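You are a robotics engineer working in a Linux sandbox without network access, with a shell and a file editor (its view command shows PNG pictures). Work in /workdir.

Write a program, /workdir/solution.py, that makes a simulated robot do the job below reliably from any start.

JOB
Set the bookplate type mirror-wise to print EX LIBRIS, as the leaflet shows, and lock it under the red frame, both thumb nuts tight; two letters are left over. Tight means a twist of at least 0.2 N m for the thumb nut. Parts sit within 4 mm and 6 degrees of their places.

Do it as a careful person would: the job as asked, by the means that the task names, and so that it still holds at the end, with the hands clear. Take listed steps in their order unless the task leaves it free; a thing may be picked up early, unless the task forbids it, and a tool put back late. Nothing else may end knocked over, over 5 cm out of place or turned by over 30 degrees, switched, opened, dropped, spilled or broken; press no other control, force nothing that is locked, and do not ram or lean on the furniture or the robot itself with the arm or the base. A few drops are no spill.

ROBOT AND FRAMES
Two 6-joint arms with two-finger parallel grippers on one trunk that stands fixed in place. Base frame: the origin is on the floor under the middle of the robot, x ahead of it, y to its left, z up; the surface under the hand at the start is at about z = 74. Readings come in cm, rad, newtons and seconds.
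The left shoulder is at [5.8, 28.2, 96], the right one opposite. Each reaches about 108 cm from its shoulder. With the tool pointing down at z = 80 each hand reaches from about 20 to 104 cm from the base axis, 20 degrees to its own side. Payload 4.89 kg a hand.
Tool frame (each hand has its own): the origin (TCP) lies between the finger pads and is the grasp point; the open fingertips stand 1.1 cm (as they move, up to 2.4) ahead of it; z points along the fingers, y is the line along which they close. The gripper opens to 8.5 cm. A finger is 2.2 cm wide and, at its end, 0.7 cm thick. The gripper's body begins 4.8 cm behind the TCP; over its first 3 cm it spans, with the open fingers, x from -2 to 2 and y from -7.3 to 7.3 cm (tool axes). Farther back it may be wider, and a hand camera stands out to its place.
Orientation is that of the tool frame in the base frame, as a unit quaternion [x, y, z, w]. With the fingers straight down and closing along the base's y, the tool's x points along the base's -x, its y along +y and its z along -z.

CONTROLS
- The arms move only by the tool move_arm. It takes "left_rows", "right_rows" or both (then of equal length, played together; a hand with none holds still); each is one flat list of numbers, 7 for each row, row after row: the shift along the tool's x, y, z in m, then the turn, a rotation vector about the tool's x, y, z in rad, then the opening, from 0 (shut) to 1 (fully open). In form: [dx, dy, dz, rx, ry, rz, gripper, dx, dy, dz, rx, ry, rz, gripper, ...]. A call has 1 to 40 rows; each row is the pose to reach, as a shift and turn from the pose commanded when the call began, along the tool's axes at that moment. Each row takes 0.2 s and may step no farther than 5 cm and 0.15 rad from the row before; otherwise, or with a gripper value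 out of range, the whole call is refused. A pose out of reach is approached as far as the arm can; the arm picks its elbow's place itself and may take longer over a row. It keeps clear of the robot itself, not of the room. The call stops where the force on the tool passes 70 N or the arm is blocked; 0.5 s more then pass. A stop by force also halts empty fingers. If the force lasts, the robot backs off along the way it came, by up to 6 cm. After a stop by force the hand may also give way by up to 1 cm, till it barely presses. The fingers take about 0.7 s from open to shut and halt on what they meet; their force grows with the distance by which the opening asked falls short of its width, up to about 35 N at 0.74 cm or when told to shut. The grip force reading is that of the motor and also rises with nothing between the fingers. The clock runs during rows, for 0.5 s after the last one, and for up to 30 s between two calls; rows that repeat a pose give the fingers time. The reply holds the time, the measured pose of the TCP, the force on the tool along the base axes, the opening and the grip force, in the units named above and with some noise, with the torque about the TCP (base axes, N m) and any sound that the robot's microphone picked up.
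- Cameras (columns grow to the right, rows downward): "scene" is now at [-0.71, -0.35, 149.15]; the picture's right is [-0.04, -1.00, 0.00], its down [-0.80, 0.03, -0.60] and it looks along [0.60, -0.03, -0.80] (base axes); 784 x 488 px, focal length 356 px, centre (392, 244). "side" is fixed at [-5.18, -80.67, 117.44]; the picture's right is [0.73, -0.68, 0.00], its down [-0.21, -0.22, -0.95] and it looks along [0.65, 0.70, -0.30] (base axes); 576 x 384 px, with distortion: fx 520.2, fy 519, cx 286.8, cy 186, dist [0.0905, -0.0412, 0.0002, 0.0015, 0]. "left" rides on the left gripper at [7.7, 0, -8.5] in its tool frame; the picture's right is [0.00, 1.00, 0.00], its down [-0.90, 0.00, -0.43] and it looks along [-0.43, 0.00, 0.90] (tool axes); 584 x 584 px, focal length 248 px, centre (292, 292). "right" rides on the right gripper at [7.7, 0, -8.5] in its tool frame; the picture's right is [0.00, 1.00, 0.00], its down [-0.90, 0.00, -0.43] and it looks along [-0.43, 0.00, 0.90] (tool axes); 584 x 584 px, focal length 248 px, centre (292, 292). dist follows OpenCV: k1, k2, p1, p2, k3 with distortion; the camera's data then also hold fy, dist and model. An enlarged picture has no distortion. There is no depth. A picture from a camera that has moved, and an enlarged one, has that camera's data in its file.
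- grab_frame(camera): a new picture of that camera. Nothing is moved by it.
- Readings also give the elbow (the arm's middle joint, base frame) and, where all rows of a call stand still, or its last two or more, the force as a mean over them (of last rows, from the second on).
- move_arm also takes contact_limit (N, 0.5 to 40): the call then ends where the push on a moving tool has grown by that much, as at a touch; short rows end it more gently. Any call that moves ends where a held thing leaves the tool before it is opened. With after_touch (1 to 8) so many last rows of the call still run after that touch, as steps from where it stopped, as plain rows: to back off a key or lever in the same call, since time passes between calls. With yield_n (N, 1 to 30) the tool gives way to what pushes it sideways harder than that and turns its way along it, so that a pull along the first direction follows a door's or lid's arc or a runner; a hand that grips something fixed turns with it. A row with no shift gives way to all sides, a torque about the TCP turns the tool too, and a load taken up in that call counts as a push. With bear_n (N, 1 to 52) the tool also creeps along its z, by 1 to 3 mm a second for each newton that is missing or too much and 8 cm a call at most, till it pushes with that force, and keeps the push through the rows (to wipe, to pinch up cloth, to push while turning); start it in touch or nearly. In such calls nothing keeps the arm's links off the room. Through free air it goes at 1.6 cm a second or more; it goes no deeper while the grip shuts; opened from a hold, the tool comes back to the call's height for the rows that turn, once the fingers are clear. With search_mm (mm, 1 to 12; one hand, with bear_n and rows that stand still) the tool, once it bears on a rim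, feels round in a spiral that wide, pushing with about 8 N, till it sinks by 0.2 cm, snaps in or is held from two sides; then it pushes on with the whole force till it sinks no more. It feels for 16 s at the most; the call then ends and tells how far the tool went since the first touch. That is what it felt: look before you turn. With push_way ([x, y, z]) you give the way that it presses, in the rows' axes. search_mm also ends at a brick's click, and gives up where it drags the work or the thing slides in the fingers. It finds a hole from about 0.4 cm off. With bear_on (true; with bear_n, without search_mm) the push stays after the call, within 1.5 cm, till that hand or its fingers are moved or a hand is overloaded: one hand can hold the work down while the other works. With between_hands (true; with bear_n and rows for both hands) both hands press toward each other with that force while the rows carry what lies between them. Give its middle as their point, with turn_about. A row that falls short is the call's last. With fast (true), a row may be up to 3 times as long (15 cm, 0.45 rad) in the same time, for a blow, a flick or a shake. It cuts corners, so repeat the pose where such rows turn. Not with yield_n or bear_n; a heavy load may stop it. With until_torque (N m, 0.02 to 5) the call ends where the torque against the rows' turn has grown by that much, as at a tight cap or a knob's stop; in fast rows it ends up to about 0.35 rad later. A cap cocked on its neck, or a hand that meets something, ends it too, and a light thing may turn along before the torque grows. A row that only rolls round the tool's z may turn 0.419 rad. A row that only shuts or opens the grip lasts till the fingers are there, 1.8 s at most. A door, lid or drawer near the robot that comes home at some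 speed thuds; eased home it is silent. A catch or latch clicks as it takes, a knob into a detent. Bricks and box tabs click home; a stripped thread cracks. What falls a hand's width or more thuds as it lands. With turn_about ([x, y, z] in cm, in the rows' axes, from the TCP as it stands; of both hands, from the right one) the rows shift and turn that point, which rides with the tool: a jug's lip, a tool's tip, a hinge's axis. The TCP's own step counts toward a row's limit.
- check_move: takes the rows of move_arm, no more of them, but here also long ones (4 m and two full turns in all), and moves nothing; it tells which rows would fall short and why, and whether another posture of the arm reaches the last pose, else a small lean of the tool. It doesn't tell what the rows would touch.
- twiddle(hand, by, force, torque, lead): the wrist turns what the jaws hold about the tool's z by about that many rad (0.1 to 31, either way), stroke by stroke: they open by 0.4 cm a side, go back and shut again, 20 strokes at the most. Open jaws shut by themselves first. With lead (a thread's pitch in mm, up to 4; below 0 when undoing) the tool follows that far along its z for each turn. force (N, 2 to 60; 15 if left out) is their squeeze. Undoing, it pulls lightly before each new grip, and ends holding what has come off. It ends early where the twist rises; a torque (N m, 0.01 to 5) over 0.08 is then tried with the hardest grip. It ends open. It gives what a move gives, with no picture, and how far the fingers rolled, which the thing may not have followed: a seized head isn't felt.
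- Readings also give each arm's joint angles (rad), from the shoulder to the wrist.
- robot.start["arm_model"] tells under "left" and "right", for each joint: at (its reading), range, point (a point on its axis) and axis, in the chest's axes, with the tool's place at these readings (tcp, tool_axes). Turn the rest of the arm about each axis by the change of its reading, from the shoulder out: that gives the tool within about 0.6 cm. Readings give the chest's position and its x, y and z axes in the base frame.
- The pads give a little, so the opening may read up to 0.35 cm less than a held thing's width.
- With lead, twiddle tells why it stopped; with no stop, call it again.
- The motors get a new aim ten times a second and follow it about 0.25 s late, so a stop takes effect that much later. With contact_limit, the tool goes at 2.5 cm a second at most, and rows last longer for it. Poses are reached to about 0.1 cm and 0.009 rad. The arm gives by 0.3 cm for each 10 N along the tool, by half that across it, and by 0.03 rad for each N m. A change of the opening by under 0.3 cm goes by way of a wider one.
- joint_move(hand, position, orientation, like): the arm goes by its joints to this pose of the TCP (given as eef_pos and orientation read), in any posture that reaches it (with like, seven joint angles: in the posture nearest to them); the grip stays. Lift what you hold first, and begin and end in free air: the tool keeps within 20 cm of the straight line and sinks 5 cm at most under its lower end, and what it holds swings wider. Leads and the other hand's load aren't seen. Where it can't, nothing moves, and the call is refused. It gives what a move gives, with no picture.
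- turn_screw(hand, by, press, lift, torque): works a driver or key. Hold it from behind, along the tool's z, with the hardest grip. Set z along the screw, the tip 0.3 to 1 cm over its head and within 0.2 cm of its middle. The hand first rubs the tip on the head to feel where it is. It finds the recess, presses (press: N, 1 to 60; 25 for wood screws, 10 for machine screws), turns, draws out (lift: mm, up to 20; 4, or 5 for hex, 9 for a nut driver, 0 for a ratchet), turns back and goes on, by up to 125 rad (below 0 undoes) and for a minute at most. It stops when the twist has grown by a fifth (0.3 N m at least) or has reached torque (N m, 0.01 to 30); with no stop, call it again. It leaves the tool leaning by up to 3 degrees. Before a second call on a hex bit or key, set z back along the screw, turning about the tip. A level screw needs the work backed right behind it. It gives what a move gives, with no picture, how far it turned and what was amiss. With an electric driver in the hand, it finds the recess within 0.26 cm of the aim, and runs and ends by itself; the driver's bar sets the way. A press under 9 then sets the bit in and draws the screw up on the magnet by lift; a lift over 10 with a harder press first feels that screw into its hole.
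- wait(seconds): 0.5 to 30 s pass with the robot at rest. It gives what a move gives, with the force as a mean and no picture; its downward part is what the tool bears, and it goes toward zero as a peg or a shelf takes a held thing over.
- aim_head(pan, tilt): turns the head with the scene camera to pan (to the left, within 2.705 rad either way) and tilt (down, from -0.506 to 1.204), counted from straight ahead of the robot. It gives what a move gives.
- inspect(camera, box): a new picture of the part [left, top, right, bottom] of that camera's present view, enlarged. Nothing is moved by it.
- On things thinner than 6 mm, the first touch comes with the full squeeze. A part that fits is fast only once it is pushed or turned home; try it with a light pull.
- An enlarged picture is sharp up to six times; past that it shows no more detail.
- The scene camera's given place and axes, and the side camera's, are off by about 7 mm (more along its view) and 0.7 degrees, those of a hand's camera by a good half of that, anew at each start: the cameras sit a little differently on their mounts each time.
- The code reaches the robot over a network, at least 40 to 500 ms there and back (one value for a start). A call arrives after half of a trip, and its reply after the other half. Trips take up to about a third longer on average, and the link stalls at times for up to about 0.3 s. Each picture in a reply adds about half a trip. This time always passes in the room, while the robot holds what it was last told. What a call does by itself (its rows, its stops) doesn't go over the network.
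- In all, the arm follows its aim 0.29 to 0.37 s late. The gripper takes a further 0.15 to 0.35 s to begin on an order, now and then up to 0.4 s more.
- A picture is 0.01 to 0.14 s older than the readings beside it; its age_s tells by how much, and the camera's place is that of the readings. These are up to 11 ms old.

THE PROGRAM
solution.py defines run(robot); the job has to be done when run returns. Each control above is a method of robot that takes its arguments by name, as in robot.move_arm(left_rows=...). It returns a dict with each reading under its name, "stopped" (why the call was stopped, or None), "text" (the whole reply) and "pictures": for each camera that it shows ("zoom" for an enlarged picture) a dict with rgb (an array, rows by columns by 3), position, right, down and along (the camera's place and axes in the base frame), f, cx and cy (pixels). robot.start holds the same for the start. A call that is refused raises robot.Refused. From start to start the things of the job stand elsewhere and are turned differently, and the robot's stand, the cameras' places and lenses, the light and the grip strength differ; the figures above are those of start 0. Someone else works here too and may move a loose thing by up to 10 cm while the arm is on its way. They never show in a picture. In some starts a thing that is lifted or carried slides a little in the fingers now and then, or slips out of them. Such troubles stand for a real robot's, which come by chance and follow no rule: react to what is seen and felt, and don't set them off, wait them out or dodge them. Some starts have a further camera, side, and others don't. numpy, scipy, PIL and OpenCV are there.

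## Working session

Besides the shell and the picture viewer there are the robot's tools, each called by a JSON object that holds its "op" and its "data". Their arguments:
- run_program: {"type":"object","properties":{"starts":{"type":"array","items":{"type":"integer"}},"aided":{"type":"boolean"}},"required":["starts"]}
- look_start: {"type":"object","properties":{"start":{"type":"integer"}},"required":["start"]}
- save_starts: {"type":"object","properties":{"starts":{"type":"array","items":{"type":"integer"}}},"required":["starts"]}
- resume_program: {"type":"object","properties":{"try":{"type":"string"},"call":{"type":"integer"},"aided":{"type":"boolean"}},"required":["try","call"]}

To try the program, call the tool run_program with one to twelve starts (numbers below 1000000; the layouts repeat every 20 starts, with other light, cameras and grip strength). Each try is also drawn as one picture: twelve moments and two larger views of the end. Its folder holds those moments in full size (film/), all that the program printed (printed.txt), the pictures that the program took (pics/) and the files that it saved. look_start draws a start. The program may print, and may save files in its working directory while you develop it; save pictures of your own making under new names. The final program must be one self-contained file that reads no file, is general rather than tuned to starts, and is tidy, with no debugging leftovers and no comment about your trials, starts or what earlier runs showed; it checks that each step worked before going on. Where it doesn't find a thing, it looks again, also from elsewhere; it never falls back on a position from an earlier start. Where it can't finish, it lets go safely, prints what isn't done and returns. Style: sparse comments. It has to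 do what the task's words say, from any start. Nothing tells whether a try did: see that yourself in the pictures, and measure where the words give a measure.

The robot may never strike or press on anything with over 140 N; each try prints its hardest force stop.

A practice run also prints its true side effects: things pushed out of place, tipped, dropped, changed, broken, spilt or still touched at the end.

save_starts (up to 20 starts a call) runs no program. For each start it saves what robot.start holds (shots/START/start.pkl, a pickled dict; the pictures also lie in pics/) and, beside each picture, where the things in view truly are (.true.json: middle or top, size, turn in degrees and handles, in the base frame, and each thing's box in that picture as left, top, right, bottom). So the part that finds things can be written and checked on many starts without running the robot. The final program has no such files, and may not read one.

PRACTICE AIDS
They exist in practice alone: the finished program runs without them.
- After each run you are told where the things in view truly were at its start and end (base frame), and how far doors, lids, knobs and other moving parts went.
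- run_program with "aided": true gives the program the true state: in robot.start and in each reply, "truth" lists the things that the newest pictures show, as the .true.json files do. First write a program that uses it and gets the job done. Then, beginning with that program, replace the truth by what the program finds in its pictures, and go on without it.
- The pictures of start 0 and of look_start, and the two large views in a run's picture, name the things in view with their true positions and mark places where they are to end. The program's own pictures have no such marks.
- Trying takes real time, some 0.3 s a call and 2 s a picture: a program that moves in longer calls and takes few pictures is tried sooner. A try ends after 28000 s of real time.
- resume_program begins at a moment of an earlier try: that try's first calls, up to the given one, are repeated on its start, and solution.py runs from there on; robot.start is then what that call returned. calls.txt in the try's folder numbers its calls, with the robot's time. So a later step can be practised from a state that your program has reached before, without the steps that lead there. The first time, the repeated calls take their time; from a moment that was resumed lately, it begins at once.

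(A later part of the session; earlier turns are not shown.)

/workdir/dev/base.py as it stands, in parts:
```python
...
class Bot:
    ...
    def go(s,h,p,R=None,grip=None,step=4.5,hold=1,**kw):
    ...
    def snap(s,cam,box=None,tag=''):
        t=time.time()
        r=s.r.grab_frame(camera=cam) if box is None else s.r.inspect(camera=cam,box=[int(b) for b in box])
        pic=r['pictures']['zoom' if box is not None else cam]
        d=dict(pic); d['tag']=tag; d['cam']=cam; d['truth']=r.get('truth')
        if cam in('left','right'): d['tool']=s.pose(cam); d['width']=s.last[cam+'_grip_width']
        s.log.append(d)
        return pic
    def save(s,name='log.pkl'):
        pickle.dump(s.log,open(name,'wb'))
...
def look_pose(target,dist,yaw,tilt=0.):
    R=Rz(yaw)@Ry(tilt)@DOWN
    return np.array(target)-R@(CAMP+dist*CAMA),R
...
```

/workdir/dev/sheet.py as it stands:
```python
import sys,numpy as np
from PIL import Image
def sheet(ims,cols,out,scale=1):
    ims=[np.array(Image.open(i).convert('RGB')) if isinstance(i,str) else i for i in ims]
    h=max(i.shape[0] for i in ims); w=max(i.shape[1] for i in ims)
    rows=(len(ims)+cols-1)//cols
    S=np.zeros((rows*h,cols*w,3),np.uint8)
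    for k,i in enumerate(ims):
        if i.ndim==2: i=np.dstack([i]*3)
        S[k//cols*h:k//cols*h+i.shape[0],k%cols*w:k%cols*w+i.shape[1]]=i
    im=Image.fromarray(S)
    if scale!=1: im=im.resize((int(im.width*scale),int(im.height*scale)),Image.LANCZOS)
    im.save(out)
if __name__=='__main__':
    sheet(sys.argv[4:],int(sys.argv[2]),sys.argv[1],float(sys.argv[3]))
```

```bash
cd /workdir; cat > /tmp/c.py <<'EOF'
import pickle,sys
sys.path.insert(0,'dev')
from sheet import sheet
L=pickle.load(open('runs/004_start0/log.pkl','rb'))
for i,d in enumerate(L): print(i,d['tag'],d['f'],d['rgb'].shape,end=' | ')
sheet([d['rgb'] for d in L if d['tag'].endswith('top')],4,'my/tops.png',0.75)
sheet([d['rgb'] for d in L if d['tag'].endswith('obl')],4,'my/obl.png',0.75)
sheet([d['rgb'] for d in L if d['tag'] in('nut','frame','frame end')],4,'my/fr.png',0.75)
EOF
python3 /tmp/c.py
```

```text
0 letter e block top 1706.9 (584, 584, 3) | 1 letter e block obl 1813.6 (584, 584, 3) | 2 letter e block obl2 1687.1 (584, 584, 3) | 3 letter x block top 1667.7 (584, 584, 3) | 4 letter x block obl 1813.6 (584, 584, 3) | 5 letter x block obl2 1706.9 (584, 584, 3) | 6 star block top 1687.1 (584, 584, 3) | 7 star block obl 1813.6 (584, 584, 3) | 8 star block obl2 1667.7 (584, 584, 3) | 9 letter l block top 1706.9 (584, 584, 3) | 10 letter l block obl 1813.6 (584, 584, 3) | 11 letter l block obl2 1667.7 (584, 584, 3) | 12 letter i block top 1687.1 (584, 584, 3) | 13 letter i block obl 1813.6 (584, 584, 3) | 14 letter i block obl2 1687.1 (584, 584, 3) | 15 letter b block top 1706.9 (584, 584, 3) | 16 letter b block obl 1813.6 (584, 584, 3) | 17 letter b block obl2 1687.1 (584, 584, 3) | 18 letter r block top 1687.1 (584, 584, 3) | 19 letter r block obl 1813.6 (584, 584, 3) | 20 letter r block obl2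 1648.8 (584, 584, 3) | 21 letter i block top 1813.6 (584, 584, 3) | 22 letter i block obl 1813.6 (584, 584, 3) | 23 letter i block obl2 1748.1 (584, 584, 3) | 24 letter s block top 1612.1 (584, 584, 3) | 25 letter s block obl 1813.6 (584, 584, 3) | 26 letter s block obl2 1612.1 (584, 584, 3) | 27 letter f block top 1577.1 (584, 584, 3) | 28 letter f block obl 1813.6 (584, 584, 3) | 29 letter f block obl2 1577.1 (584, 584, 3) | 30 letter p block top 1612.1 (584, 584, 3) | 31 letter p block obl 1813.6 (584, 584, 3) | 32 letter p block obl2 1594.4 (584, 584, 3) | 33 cal 421.8 (584, 584, 3) | 34 cal 421.8 (584, 584, 3) | 35 cal 421.8 (584, 584, 3) | 36 cal 421.8 (584, 584, 3) | 37 cal 421.8 (584, 584, 3) | 38 cal 421.8 (584, 584, 3) | 39 cal 421.8 (584, 584, 3) | 40 cal 421.8 (584, 584, 3) | 41 cal 421.8 (584, 584, 3) | 42 frame 400.8 (584, 584, 3) | 43 frame 485.3 (584, 584, 3) | 44 frame 424.2 (584, 584, 3) | 45 frame 414.5 (584, 584, 3) | 46 nut 1560.1 (584, 584, 3) | 47 nut 1813.6 (584, 584, 3) | 48 nut 1648.8 (584, 584, 3) | 49 nut 1648.8 (584, 584, 3) | 50 frame end 906.8 (584, 584, 3) | 51 frame end 1189.3 (584, 584, 3) | 52 frame end 912.5 (584, 584, 3) | 53 frame end 1199.1 (584, 584, 3) | 54 bed end 912.5 (584, 584, 3) | 55 bed end 1160.7 (584, 584, 3) | 56 bed end 987.0 (584, 584, 3) | 57 bed end 895.6 (584, 584, 3) | 58 bed end 1179.6 (584, 584, 3) | 59 bed end 980.3 (584, 584, 3) | 60 bed 465.0 (584, 584, 3) | 61 bed 465.0 (584, 584, 3) | 62 bed 465.0 (584, 584, 3) | 63 bed 465.0 (584, 584, 3) | 64 bed 465.0 (584, 584, 3) | 65 bed 465.0 (584, 584, 3) | 66 bed 465.0 (584, 584, 3) | 67 bed 465.0 (584, 584, 3) | 68 bed 465.0 (584, 584, 3) | 
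```

View /workdir/my/tops.png

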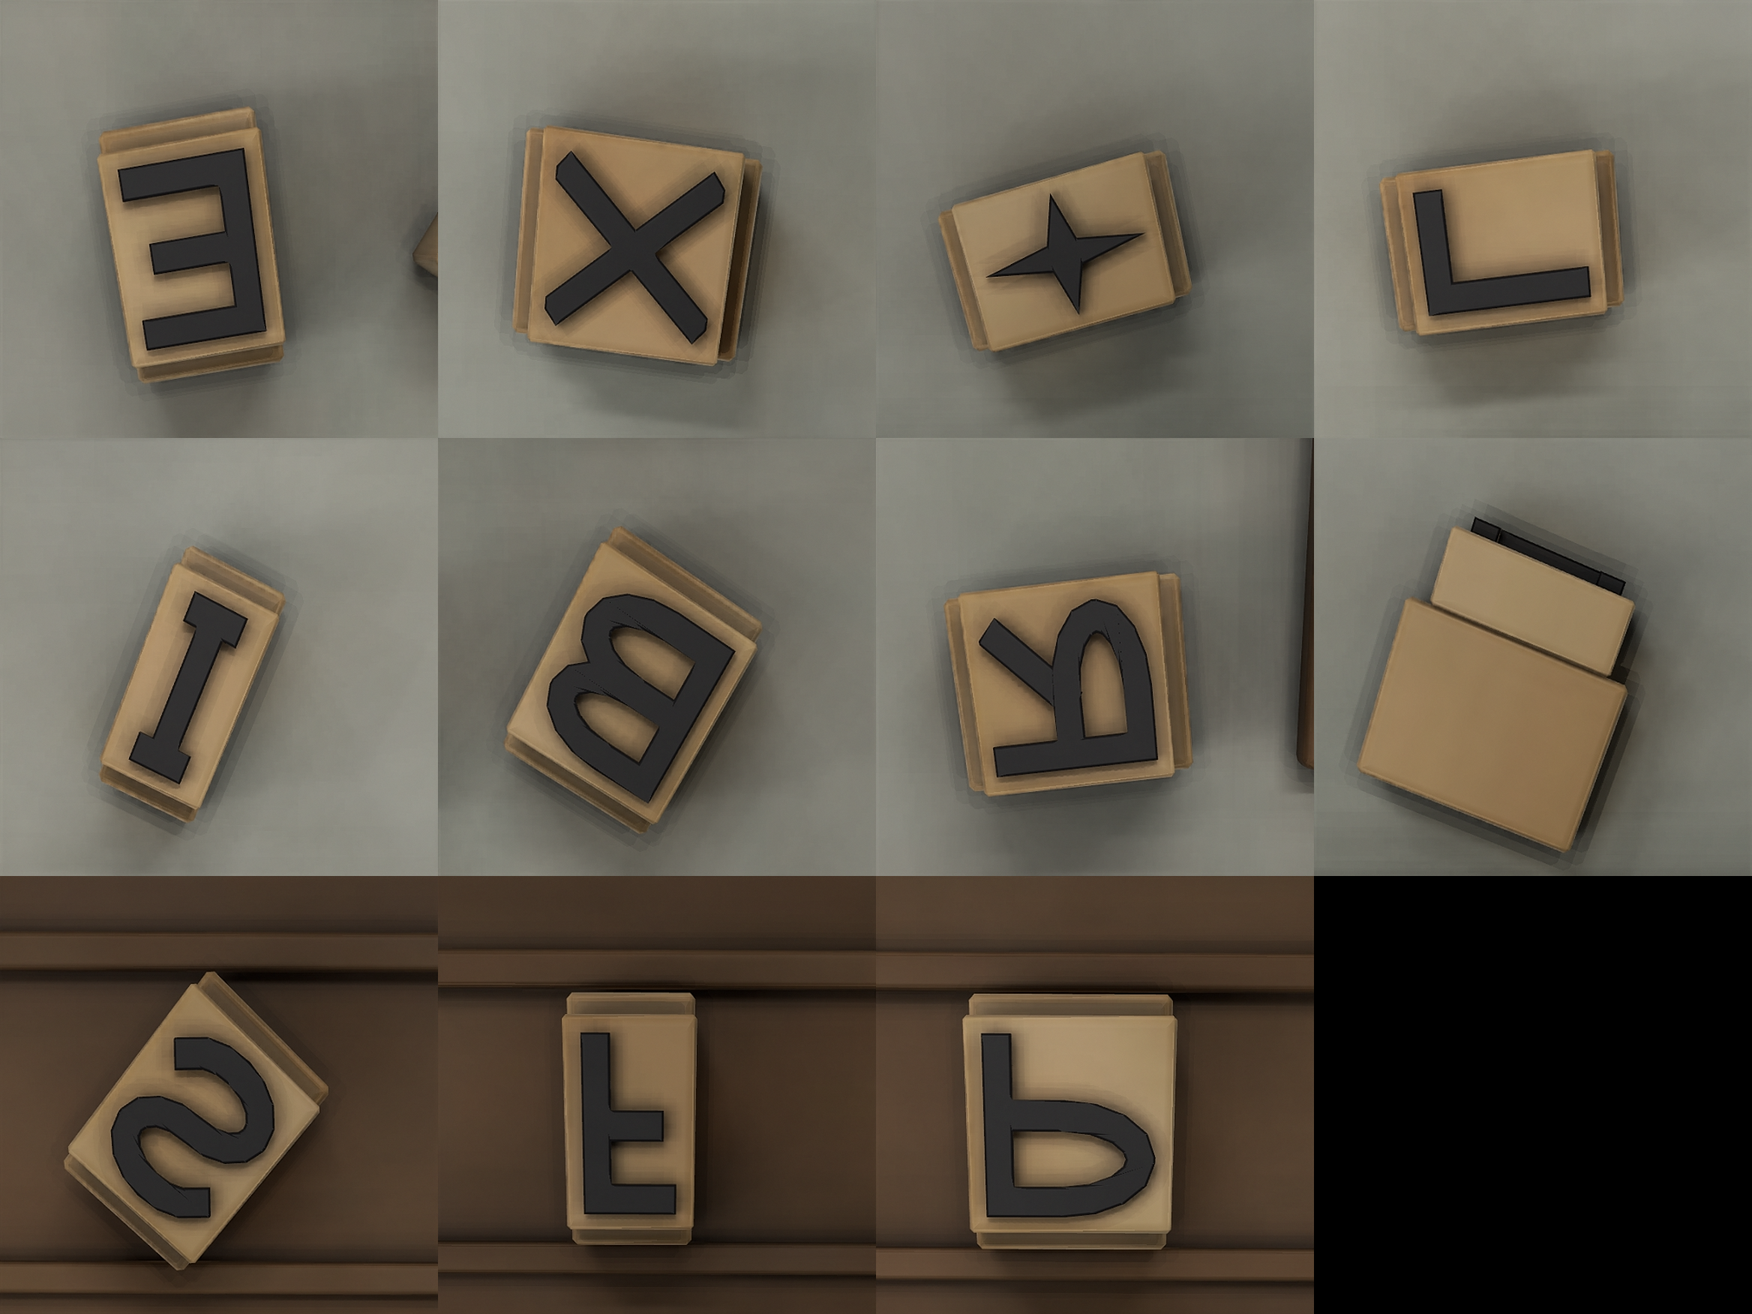

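View /workdir/my/obl.png

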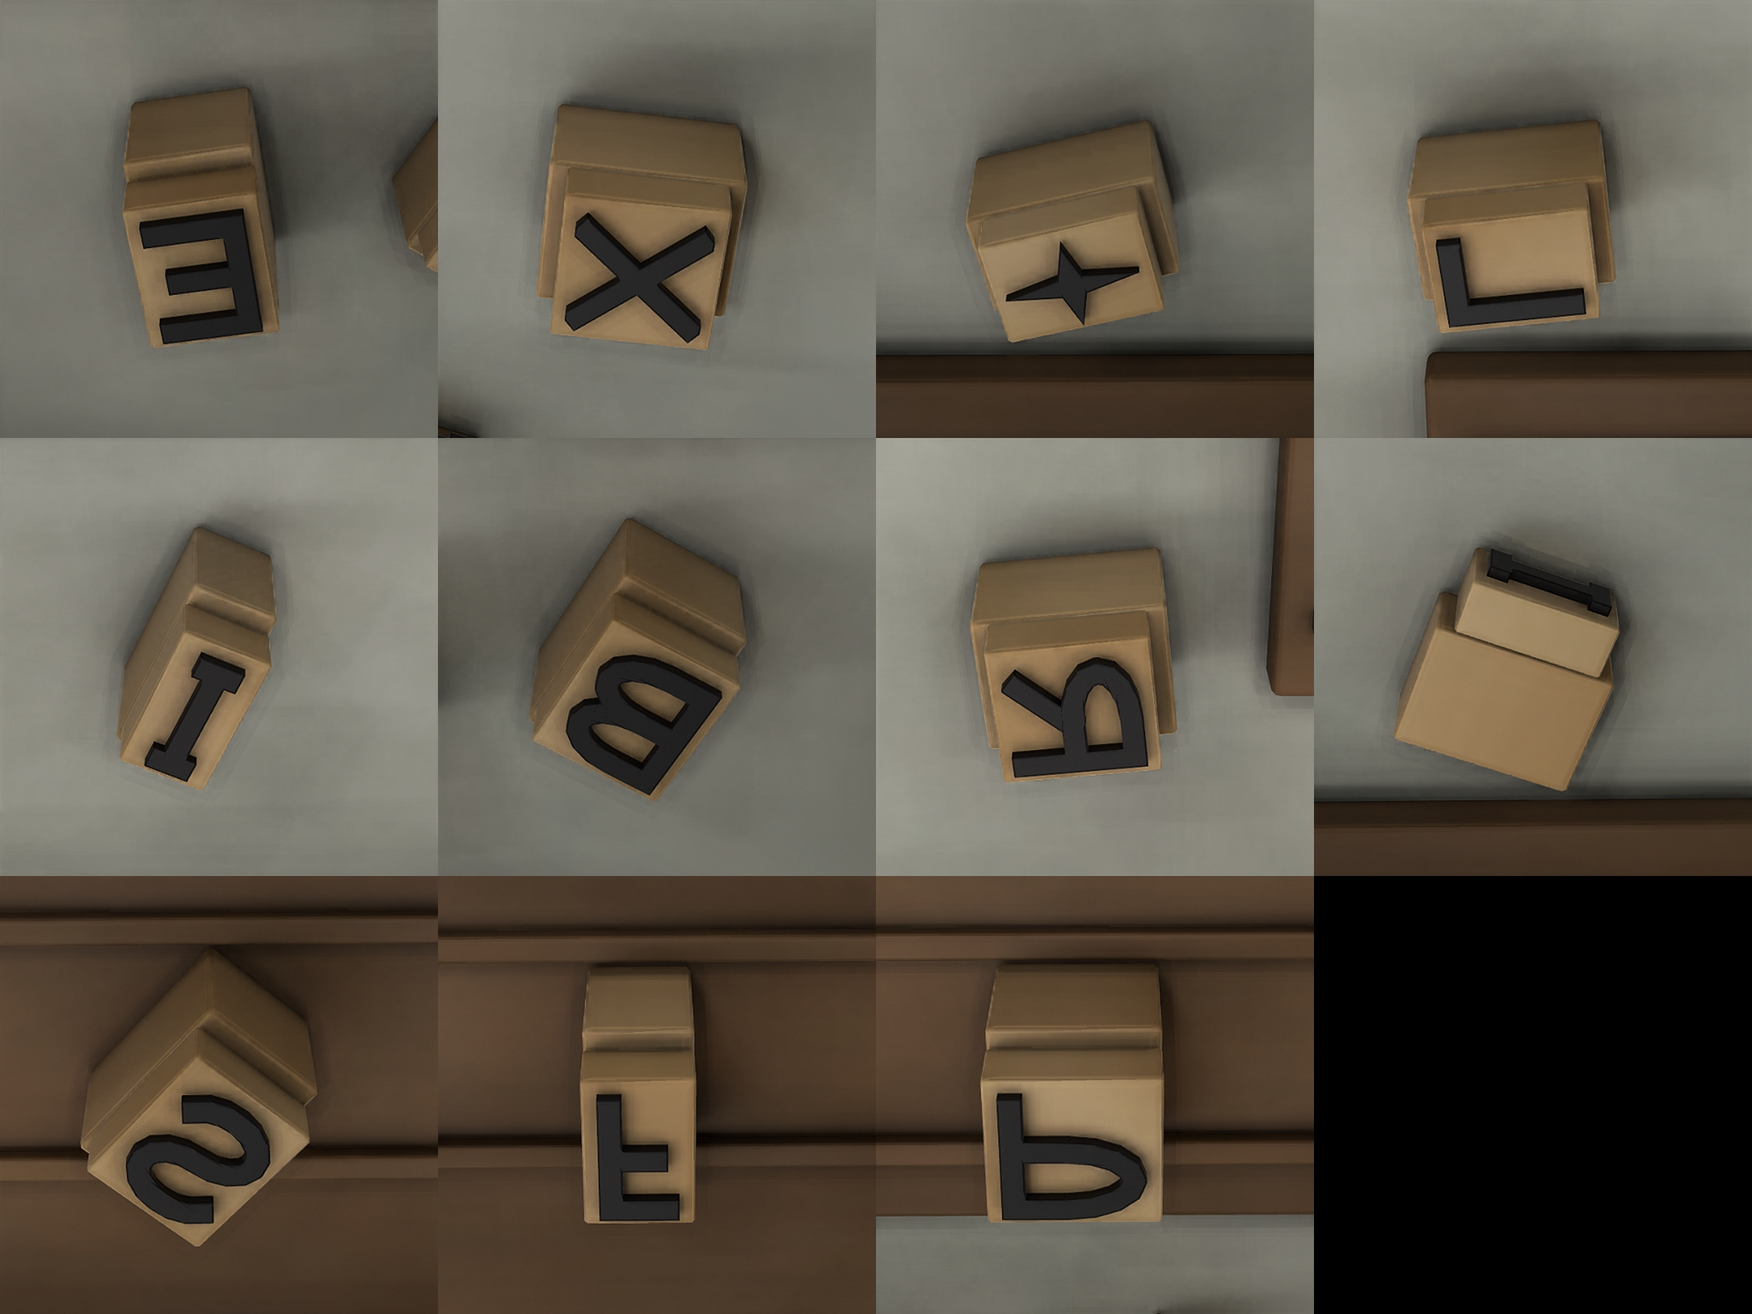

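View /workdir/my/fr.png

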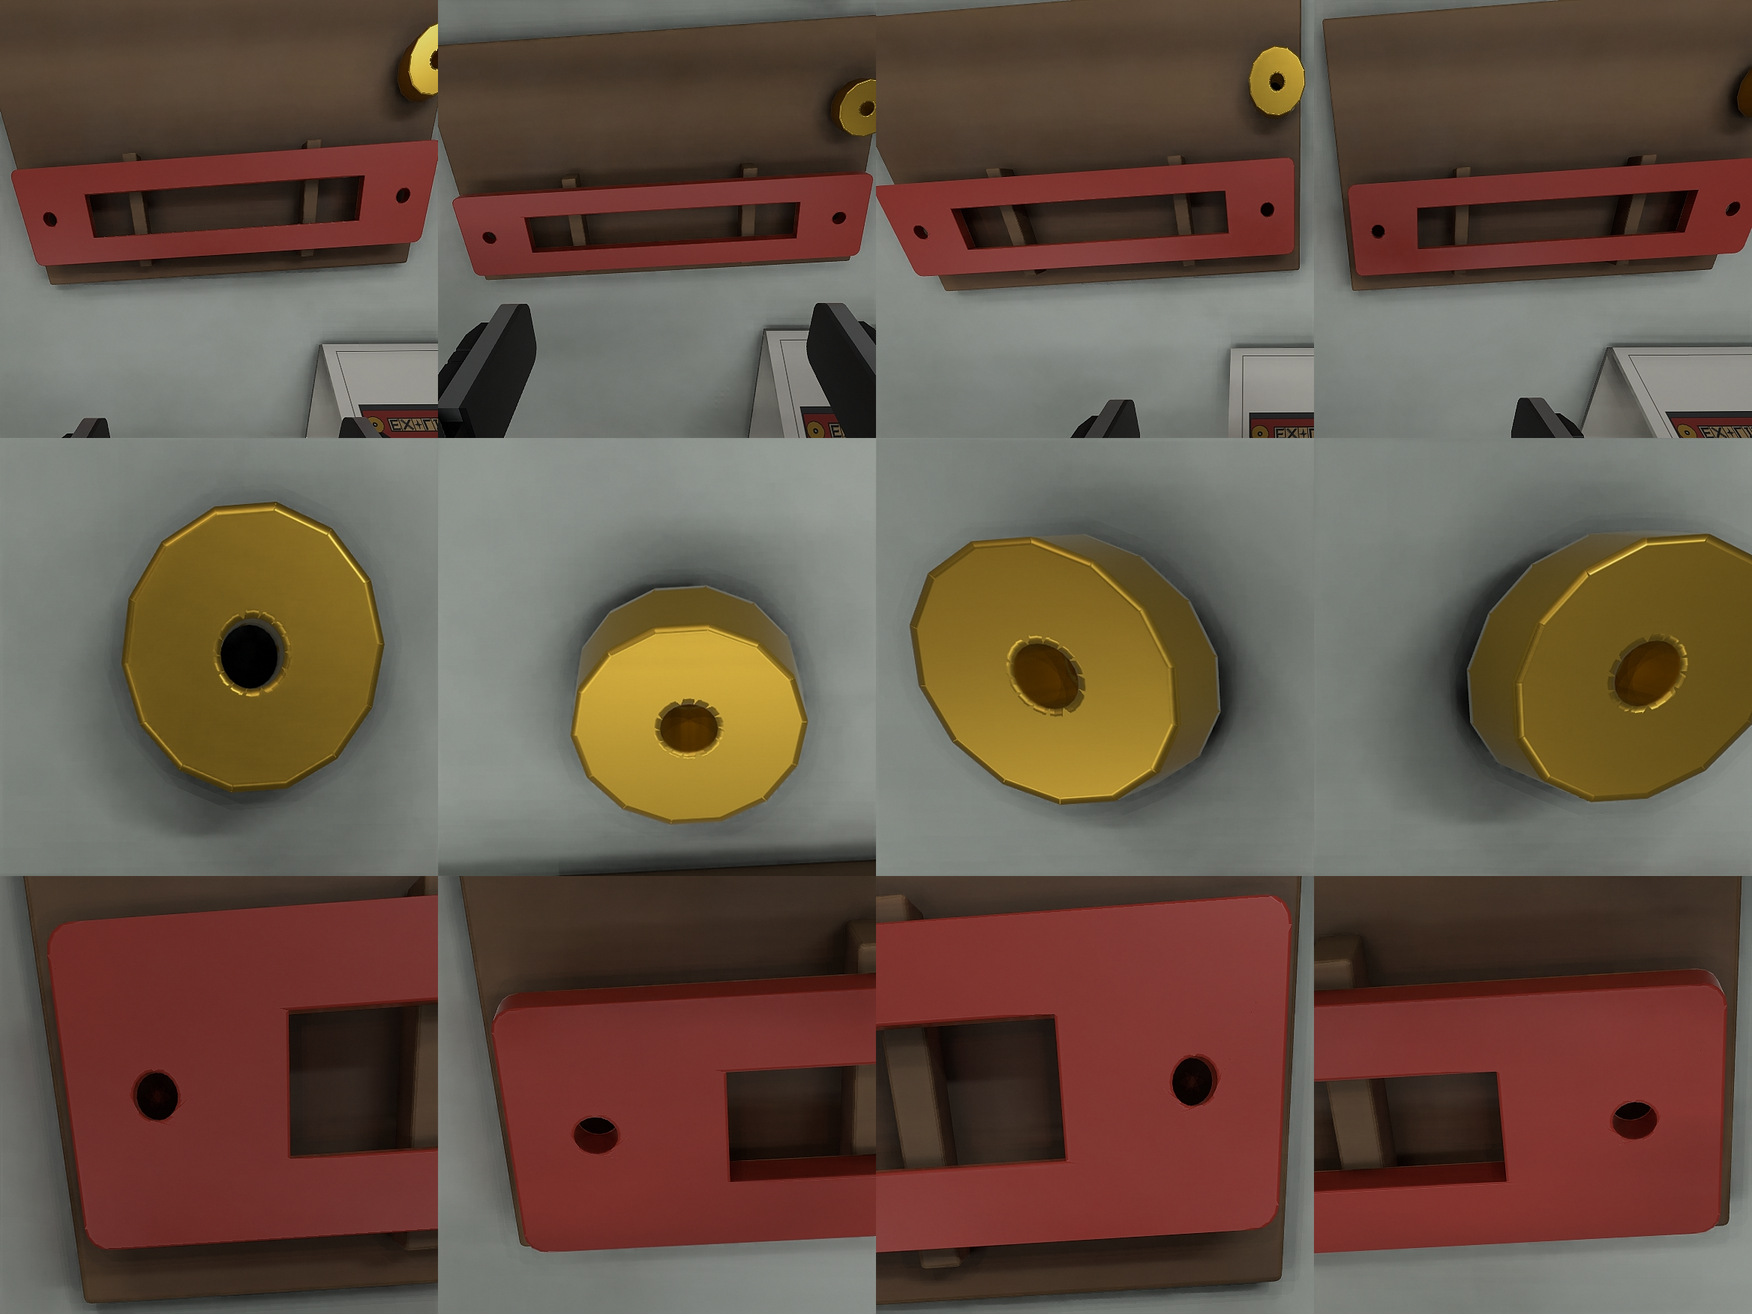

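```bash
cd /workdir; cat > dev/ba.py <<'EOF'
import pickle,sys,numpy as np,cv2
from scipy.spatial.transform import Rotation as Rot
from scipy.optimize import least_squares
class V:
    def __init__(s,d):
        s.d=d; s.rgb=d['rgb']; R=np.array([d['right'],d['down'],d['along']],float)
        u,_,vt=np.linalg.svd(R); s.R0=u@vt; s.p0=np.array(d['position'],float); s.f=d['f']; s.c=np.array([d['cx'],d['cy']])-0.5
    def pose(s,fix): return Rot.from_rotvec(fix[3:6]).as_matrix()@s.R0, s.p0+s.R0.T@fix[:3]
    def proj(s,X,fix):
        R,p=s.pose(fix); v=(X-p)@R.T
        return s.c+s.f*(1+(fix[6] if len(fix)>6 else 0))*v[...,:2]/v[...,2:]
    def ray(s,u,fix):
        R,p=s.pose(fix); u=np.asarray(u,float); d=np.concatenate([(u-s.c)/s.f,np.ones(u.shape[:-1]+(1,))],-1)@R
        return p,d/np.linalg.norm(d,axis=-1,keepdims=True)
def tri(vs,us,fix):
    A=np.zeros((3,3));b=np.zeros(3)
    for v,u in zip(vs,us):
        p,d=v.ray(u,fix); M=np.eye(3)-np.outer(d,d); A+=M; b+=M@p
    return np.linalg.solve(A,b)
def rectify(v,fix,O,ex,ey,w,h,res):
    gx,gy=np.meshgrid((np.arange(int(w*res))+.5)/res-w/2,(np.arange(int(h*res))+.5)/res-h/2)
    X=O+gx[...,None]*ex+gy[...,None]*ey
    u=v.proj(X,fix).astype(np.float32)
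    return cv2.remap(v.rgb,u[...,0],u[...,1],cv2.INTER_CUBIC)
EOF
cat > /tmp/d.py <<'EOF'
import sys; sys.path.insert(0,'dev')
from ba import *
from sheet import sheet
L=pickle.load(open('runs/004_start0/log.pkl','rb'))
sheet([d['rgb'] for d in L if d['tag'] in('bed end',)],3,'my/be.png',1)
EOF
python3 /tmp/d.py
```

```text
(no output)
```

View /workdir/my/be.png

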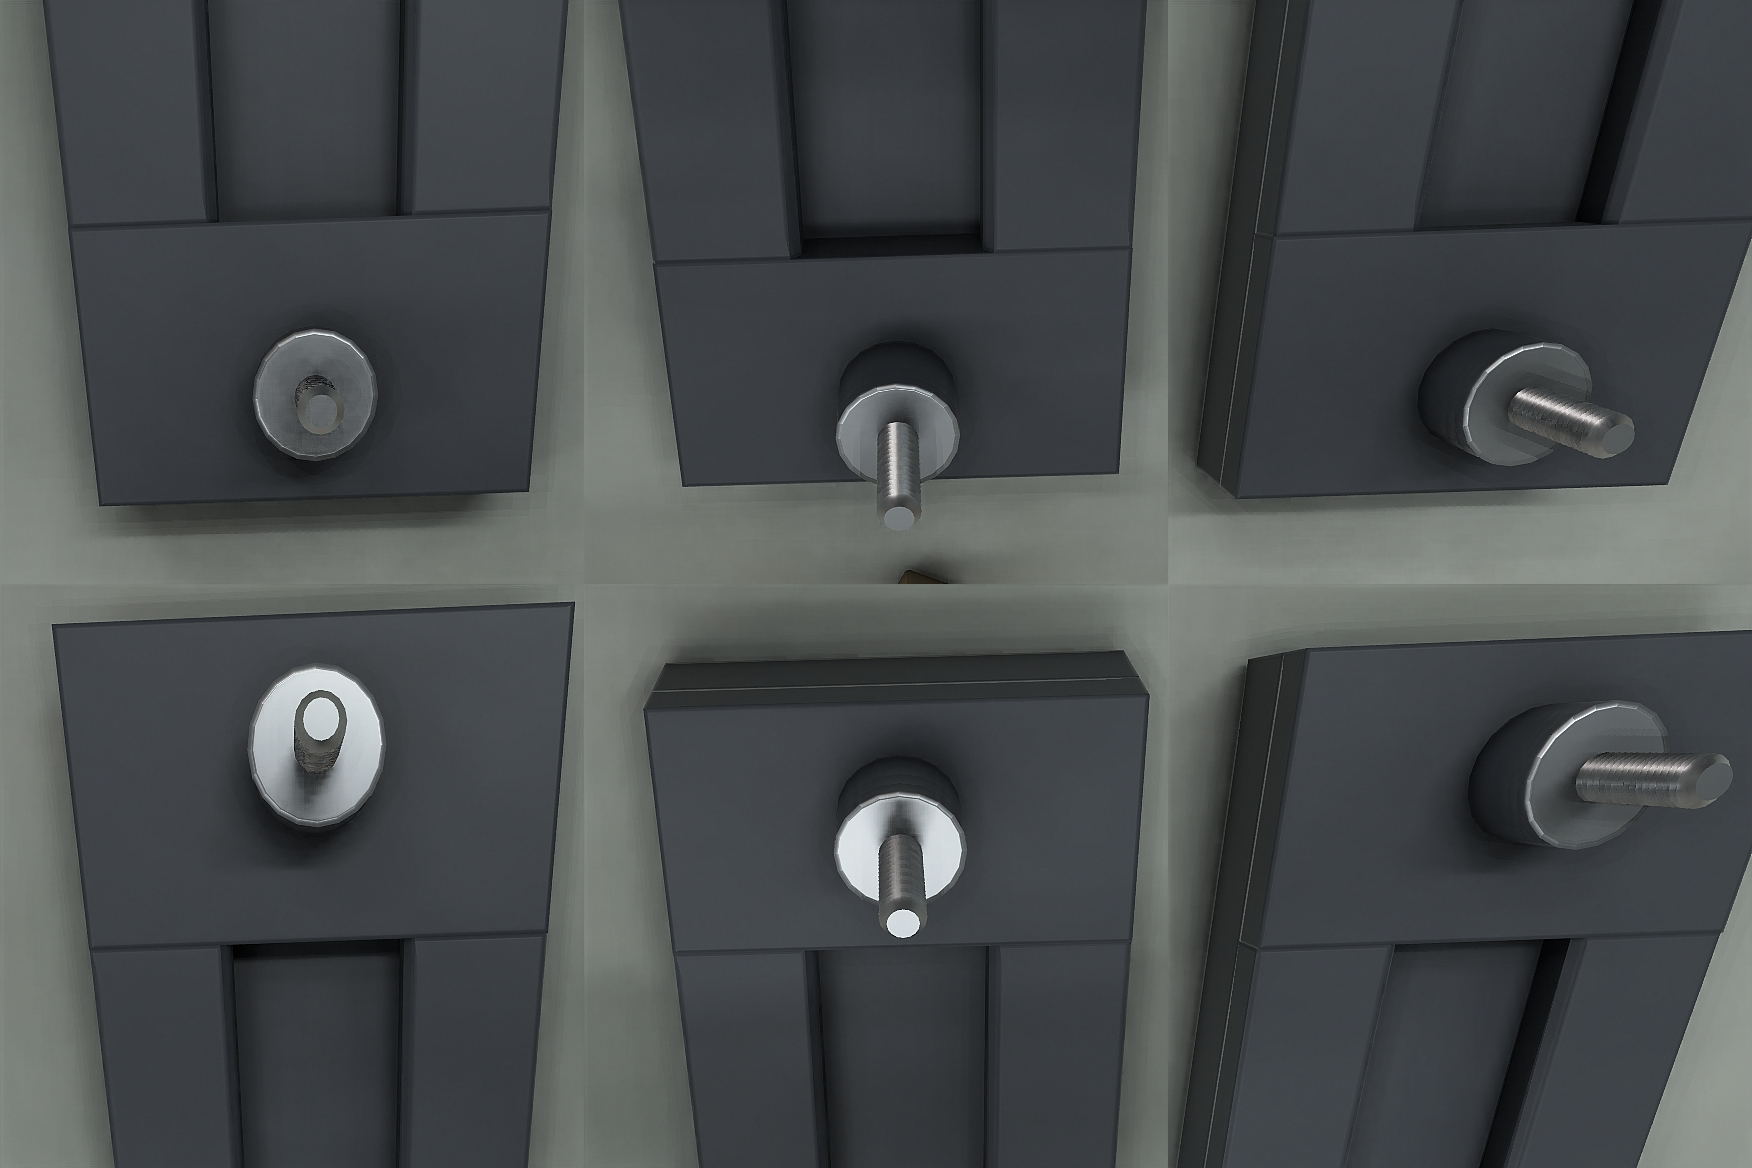

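```bash
cd /workdir; cat > /tmp/e.py <<'EOF'
import sys; sys.path.insert(0,'dev')
from ba import *
from sheet import sheet
from scipy.ndimage import map_coordinates,gaussian_filter
L=pickle.load(open('runs/004_start0/log.pkl','rb'))
vs=[V(d) for d in L if d['tag'] in('bed','bed end')]
for v in vs: v.g=gaussian_filter(v.rgb.astype(float).mean(2),0.8)
def Rz(a): return Rot.from_rotvec([0,0,a]).as_matrix()
def sil(x,v,fix):
    cx,cy,z0,yaw,Lh,Wh,H=x
    R=Rz(yaw); O=np.array([cx,cy,z0])
    C=np.array([[a*Lh,b*Wh,c*H] for a in(-1,1) for b in(-1,1) for c in(0,1)])
    u=v.proj(C@R.T+O,fix)
    hull=cv2.convexHull(u.astype(np.float32),returnPoints=False)[:,0]
    S=np.array([[a,b,c] for a in(-1,1) for b in(-1,1) for c in(0,1)],float)
    out=[]
    for i,j in zip(hull,np.roll(hull,-1)):
        n=int(np.linalg.norm(u[i]-u[j])/6)
        if n<3: continue
        t=u[j]-u[i]; t/=np.linalg.norm(t); nn=np.array([t[1],-t[0]])
        if nn@(u[i]-u.mean(0))<0: nn=-nn
        for k in range(1,n): out.append((S[i]+(S[j]-S[i])*k/n,nn))
    return np.array([o[0] for o in out]),np.array([o[1] for o in out])
def world(x,S):
    return (S*x[4:7])@Rz(x[3]).T+x[:3]
x=np.array([51.5,-9.8,74,np.radians(2),11.6,3.5,1.6]); fix=np.zeros(7)
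for it,rng in enumerate([30,20,10,5,3,3,3]):
    obs=[]
    for v in vs:
        S,N=sil(x,v,fix); u=v.proj(world(x,S),fix)
        k=(u>rng+2).all(1)&(u<582-rng).all(1); S,N,u=S[k],N[k],u[k]
        t=np.arange(-rng,rng+.1,0.5); q=u[:,None]+t[None,:,None]*N[:,None]
        g=np.gradient(map_coordinates(v.g,[q[...,1],q[...,0]],order=3),axis=1)
        i=np.clip(g.argmax(1),1,len(t)-2); r=np.arange(len(i))
        a,b,c=g[r,i-1],g[r,i],g[r,i+1]; off=t[i]+0.5*np.clip(0.5*(a-c)/(a-2*b+c-1e-9),-1,1)
        k=b>2
        obs.append((S[k],N[k],(u+off[:,None]*N)[k]))
    def res(p):
        f=p[7:].copy()
        if it<5: f[6]=0
        return np.concatenate([((v.proj(world(p[:7],S),f)-m)*N).sum(1) for v,(S,N,m) in zip(vs,obs)])
    r=least_squares(res,np.r_[x,fix],loss='cauchy',f_scale=max(rng/6,0.5),x_scale=[1,1,1,.05,1,1,1,1,1,1,.05,.05,.05,.05])
    x,fix=r.x[:7],r.x[7:]
    print(np.round(x,3),np.round(fix,4),np.median(abs(r.fun)),len(r.fun))
    if it==4: pickle.dump((x,fix),open('/tmp/bedfit.pkl','wb'))
print([round(float(np.median(abs(((v.proj(world(x,S),fix)-m)*N).sum(1)))),2) for v,(S,N,m) in zip(vs,obs)])
EOF
python3 /tmp/e.py
```

```text
[ 5.1307e+01 -9.8920e+00  7.4267e+01  3.2000e-02  1.1609e+01  3.4980e+00
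  1.8170e+00] [-0.3331 -0.1529  0.7248 -0.0118 -0.0012 -0.0014  0.    ] 0.3414764018391817 2490
[ 5.1307e+01 -9.8910e+00  7.4261e+01  3.2000e-02  1.1603e+01  3.4960e+00
  1.8340e+00] [-0.3335 -0.1665  0.7419 -0.0112 -0.0012 -0.001   0.    ] 0.3427533444221549 3346
[ 5.1308e+01 -9.8900e+00  7.4260e+01  3.2000e-02  1.1602e+01  3.4960e+00
  1.8370e+00] [-0.3302 -0.1625  0.7426 -0.0114 -0.0011 -0.0008  0.    ] 0.3344113070355076 3442
[ 5.1309e+01 -9.8890e+00  7.4255e+01  3.2000e-02  1.1599e+01  3.4960e+00
  1.8420e+00] [-3.301e-01 -1.647e-01  7.458e-01 -1.130e-02 -1.100e-03 -7.000e-04
  0.000e+00] 0.3003059943369937 3456
[ 5.1310e+01 -9.8890e+00  7.4250e+01  3.2000e-02  1.1596e+01  3.4950e+00
  1.8470e+00] [-3.301e-01 -1.675e-01  7.478e-01 -1.120e-02 -1.300e-03 -5.000e-04
  0.000e+00] 0.2754470779066675 3449
[ 5.1305e+01 -9.8900e+00  7.4251e+01  3.2000e-02  1.1599e+01  3.4960e+00
  1.8440e+00] [-3.326e-01 -1.784e-01  6.940e-01 -1.070e-02 -1.400e-03 -5.000e-04
  3.400e-03] 0.2552989080440826 3448
[ 5.1304e+01 -9.8900e+00  7.4251e+01  3.2000e-02  1.1599e+01  3.4960e+00
  1.8440e+00] [-3.327e-01 -1.788e-01  6.931e-01 -1.070e-02 -1.400e-03 -6.000e-04
  3.400e-03] 0.25994770030021375 3450
[0.29, 0.64, 0.12, 0.31, 0.85, 1.63, 0.26, 0.25, 0.31, 0.15, 0.09, 0.17, 0.28, 0.15, 0.16]
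```

```bash
cd /workdir; cat > /tmp/f.py <<'EOF'
import sys; sys.path.insert(0,'dev')
from ba import *
L=pickle.load(open('runs/004_start0/log.pkl','rb'))
CAMP=np.array([7.7,0,-8.5])
for d in L[54:]:
    p,R=d['tool']; v=V(d)
    print(np.round(R.T@(v.p0-p),3),np.round((v.R0@R).ravel(),4),d['age_s'])
EOF
python3 /tmp/f.py
cat dev/base.py > solution.py; cat >> solution.py <<'EOF'
def run(robot):
    b=Bot(robot)
    c=np.array([51.5,-9.8,75.5])
    def show(r): print('   ',r['t'],r['right_eef_pos'],r['right_orientation'],r['right_joint angles'],r['chest position'])
    for yaw,tilt in[(0,0),(0,0.44),(1.57,-0.4),(1.57,0.44),(0,0)]:
        show(b.go('right',*look_pose(c,24,yaw,tilt),hold=0))
        b.snap('right',[136,136,448,448],'bed0')
        for i in range(3):
            b.last=robot.wait(seconds=0.5); show(b.last)
        b.snap('right',[136,136,448,448],'bed1')
        for i in range(2):
            b.last=robot.move_arm(right_rows=[0,0,0,0,0,0,1]); show(b.last)
    for d in [0.001]*6+[-0.001]*6+[0.0003]*6+[0.01,-0.01]*3:
        b.last=robot.move_arm(right_rows=[d,0,0,0,0,0,1]); print(d,end='');show(b.last)
    b.save()
EOF
```

```text
[ 7.827 -0.04  -8.494] [-1.500e-03  1.000e+00 -1.200e-03 -9.033e-01 -1.900e-03 -4.289e-01
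 -4.289e-01  4.000e-04  9.033e-01] 0.022
[ 7.83  -0.069 -8.47 ] [ 2.000e-04  1.000e+00 -2.000e-04 -9.026e-01  1.000e-04 -4.305e-01
 -4.305e-01  3.000e-04  9.026e-01] 0.04
[ 7.833 -0.049 -8.516] [ 2.000e-04  1.000e+00 -8.000e-04 -9.033e-01 -1.000e-04 -4.291e-01
 -4.291e-01  8.000e-04  9.033e-01] 0.046
[ 7.826 -0.066 -8.481] [ 3.000e-04  1.000e+00  9.000e-04 -9.039e-01  7.000e-04 -4.277e-01
 -4.277e-01 -7.000e-04  9.039e-01] 0.039
[ 7.825 -0.069 -8.479] [-1.500e-03  1.000e+00  0.000e+00 -9.028e-01 -1.400e-03 -4.300e-01
 -4.300e-01 -7.000e-04  9.028e-01] 0.046
[ 7.826 -0.028 -8.511] [-4.000e-04  1.000e+00  8.000e-04 -9.034e-01 -0.000e+00 -4.287e-01
 -4.287e-01 -9.000e-04  9.034e-01] 0.019
[ 7.794 -0.057 -8.509] [-2.000e-03  1.000e+00 -8.000e-04 -9.032e-01 -2.100e-03 -4.292e-01
 -4.292e-01 -1.000e-04  9.032e-01] 0.026
[ 7.83  -0.082 -8.475] [ 1.000e-04  1.000e+00  2.000e-04 -9.037e-01  2.000e-04 -4.281e-01
 -4.281e-01 -2.000e-04  9.037e-01] 0.022
[ 7.846  0.043 -8.512] [-2.000e-04  1.000e+00  1.000e-04 -9.030e-01 -1.000e-04 -4.297e-01
 -4.297e-01 -2.000e-04  9.030e-01] 0.028
[ 7.734  0.132 -8.478] [-1.000e-03  1.000e+00 -4.000e-04 -9.024e-01 -1.000e-03 -4.309e-01
 -4.309e-01 -1.000e-04  9.024e-01] 0.033
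[ 7.745  0.127 -8.537] [-8.000e-04  1.000e+00 -3.000e-04 -9.032e-01 -8.000e-04 -4.292e-01
 -4.292e-01 -0.000e+00  9.032e-01] 0.04
[ 7.741  0.14  -8.47 ] [-4.000e-04  1.000e+00 -2.800e-03 -9.023e-01 -1.600e-03 -4.311e-01
 -4.311e-01  2.400e-03  9.023e-01] 0.022
[ 7.756 -0.156 -8.498] [ 4.000e-04  1.000e+00  4.000e-04 -9.027e-01  5.000e-04 -4.303e-01
 -4.303e-01 -2.000e-04  9.027e-01] 0.032
[ 7.63  -0.175 -8.5  ] [ 0.000e+00  1.000e+00 -5.000e-04 -9.030e-01 -2.000e-04 -4.297e-01
 -4.297e-01  4.000e-04  9.030e-01] 0.028
[ 7.653 -0.124 -8.545] [-0.0025  1.      0.001  -0.9026 -0.0019 -0.4304 -0.4304 -0.002   0.9026] 0.045
```

{"op": "run_program", "data": {"starts": [0], "aided": true}}

```text
start 0: the program ran to its end; ended at 60 s after 64 calls; force stops 0; side effects: none; picture: runs/005_start0/film.png
truly, at the start (base frame, cm): type bed middle [51.5, -9.8, 76.6], turned -178.0 degrees; letter e block middle [72.5, 18.7, 75.4], turned 99.0 degrees; letter x block middle [46.9, 27.7, 75.4], turned -7.0 degrees; star block middle [52.0, 15.4, 75.4], turned 14.0 degrees; letter l block middle [52.1, 4.4, 75.4], turned 6.0 degrees; letter i block middle [68.1, -9.3, 75.4], turned -115.0 degrees; letter b block middle [72.0, 22.9, 75.4], turned 59.0 degrees; letter r block middle [67.0, 0.2, 75.4], turned 5.0 degrees; letter i block middle [52.4, 23.7, 74.6], turned 146.0 degrees; letter s block middle [61.5, 6.9, 76.2], turned -131.0 degrees; locking frame middle [65.3, -41.4, 76.3], turned -87.0 degrees; thumb nut middle [51.6, -33.7, 74.7], turned -151.0 degrees; thumb nut middle [58.8, -31.2, 75.5], turned 45.0 degrees; letter f block middle [58.0, 19.3, 76.2], turned -90.0 degrees; letter p block middle [65.0, 21.6, 76.2], turned -90.0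 degrees; type board middle [61.5, 17.0, 74.5], turned -90.0 degrees
truly, at the end (base frame, cm): type bed middle [51.5, -9.8, 76.6], turned -178.0 degrees; letter e block middle [72.5, 18.7, 75.4], turned 99.0 degrees; letter x block middle [46.9, 27.7, 75.4], turned -7.0 degrees; star block middle [52.0, 15.4, 75.4], turned 14.0 degrees; letter l block middle [52.1, 4.4, 75.4], turned 6.0 degrees; letter i block middle [68.1, -9.3, 75.4], turned -115.0 degrees; letter b block middle [72.0, 22.9, 75.4], turned 59.0 degrees; letter r block middle [67.0, 0.2, 75.4], turned 5.0 degrees; letter i block middle [52.4, 23.7, 74.6], turned 146.0 degrees; letter s block middle [61.5, 6.9, 76.2], turned -131.0 degrees; locking frame middle [65.3, -41.4, 76.3], turned -87.0 degrees; thumb nut middle [51.6, -33.7, 74.7], turned -151.0 degrees; thumb nut middle [58.8, -31.2, 75.5], turned 45.0 degrees; type board middle [61.5, 17.0, 74.5], turned -90.0 degrees; letter f block middle [58.0, 19.3, 76.2], turned -90.0 degrees; letter p block middle [65.0, 21.6, 76.2], turned -90.0 degrees
.983, 2.238, 1.567, 0.393] [-0.02, 0.0, 96.0]
0.001    43.4 [48.33, -9.8, 88.8] [-0.001, 1.0, 0.002, 0.0] [0.394, 0.251, 0.0, 1.984, 2.238, 1.567, 0.393] [-0.02, 0.0, 96.0]
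-0.001    44.3 [48.34, -9.8, 88.8] [-0.001, 1.0, 0.002, 0.0] [0.394, 0.251, 0.0, 1.984, 2.238, 1.567, 0.393] [-0.02, 0.0, 96.0]
-0.001    45.2 [48.46, -9.8, 88.77] [-0.001, 1.0, 0.002, 0.0] [0.393, 0.253, 0.0, 1.983, 2.236, 1.567, 0.393] [-0.02, 0.0, 96.0]
-0.001    46.1 [48.54, -9.8, 88.77] [-0.001, 1.0, 0.002, 0.0] [0.393, 0.255, 0.0, 1.979, 2.236, 1.567, 0.391] [-0.02, 0.0, 96.0]
-0.001    47.1 [48.7, -9.82, 88.78] [-0.001, 1.0, 0.002, 0.0] [0.391, 0.258, 0.0, 1.976, 2.234, 1.567, 0.391] [-0.02, 0.0, 96.0]
-0.001    48.0 [48.81, -9.81, 88.68] [-0.001, 1.0, 0.002, 0.0] [0.391, 0.262, 0.0, 1.974, 2.238, 1.567, 0.389] [-0.02, 0.0, 96.0]
-0.001    48.9 [48.91, -9.81, 88.67] [-0.001, 1.0, 0.002, 0.0] [0.389, 0.264, 0.0, 1.972, 2.236, 1.567, 0.389] [-0.02, 0.0, 96.0]
0.0003    49.8 [48.91, -9.81, 88.67] [-0.001, 1.0, 0.002, 0.0] [0.389, 0.264, 0.0, 1.972, 2.236, 1.567, 0.389] [-0.02, 0.0, 96.0]
0.0003    50.7 [48.91, -9.81, 88.67] [-0.001, 1.0, 0.002, 0.0] [0.389, 0.264, 0.0, 1.972, 2.236, 1.567, 0.389] [-0.02, 0.0, 96.0]
0.0003    51.6 [48.81, -9.82, 88.66] [-0.001, 1.0, 0.002, 0.0] [0.391, 0.262, 0.0, 1.976, 2.238, 1.567, 0.389] [-0.02, 0.0, 96.0]
0.0003    52.5 [48.81, -9.82, 88.66] [-0.001, 1.0, 0.002, 0.0] [0.391, 0.262, 0.0, 1.976, 2.238, 1.567, 0.389] [-0.02, 0.0, 96.0]
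0.0003    53.4 [48.81, -9.82, 88.66] [-0.001, 1.0, 0.002, 0.0] [0.391, 0.262, 0.0, 1.976, 2.238, 1.567, 0.389] [-0.02, 0.0, 96.0]
0.0003    54.4 [48.71, -9.82, 88.75] [-0.001, 1.0, 0.002, 0.0] [0.391, 0.258, 0.0, 1.976, 2.236, 1.567, 0.391] [-0.02, 0.0, 96.0]
0.01    55.3 [47.69, -9.8, 88.73] [-0.001, 1.0, 0.002, 0.0] [0.4, 0.243, 0.0, 1.998, 2.243, 1.569, 0.398] [-0.02, 0.0, 96.0]
-0.01    56.2 [48.68, -9.9, 88.76] [-0.001, 1.0, 0.002, -0.001] [0.389, 0.257, 0.0, 1.977, 2.234, 1.567, 0.389] [-0.02, 0.0, 96.0]
0.01    57.1 [47.75, -9.87, 88.73] [-0.001, 1.0, 0.002, 0.0] [0.398, 0.243, 0.0, 1.998, 2.243, 1.569, 0.396] [-0.02, 0.0, 96.0]
-0.01    58.0 [48.7, -9.91, 88.77] [-0.001, 1.0, 0.002, 0.0] [0.389, 0.257, 0.0, 1.977, 2.234, 1.567, 0.389] [-0.01, 0.0, 96.0]
0.01    58.9 [47.74, -9.86, 88.73] [-0.001, 1.0, 0.002, 0.0] [0.398, 0.241, 0.0, 1.998, 2.243, 1.569, 0.396] [-0.02, 0.0, 96.0]
-0.01    59.8 [48.72, -9.89, 88.75] [-0.001, 1.0, 0.002, -0.001] [0.389, 0.257, 0.0, 1.977, 2.234, 1.567, 0.389] [-0.01, 0.0, 96.0]
```

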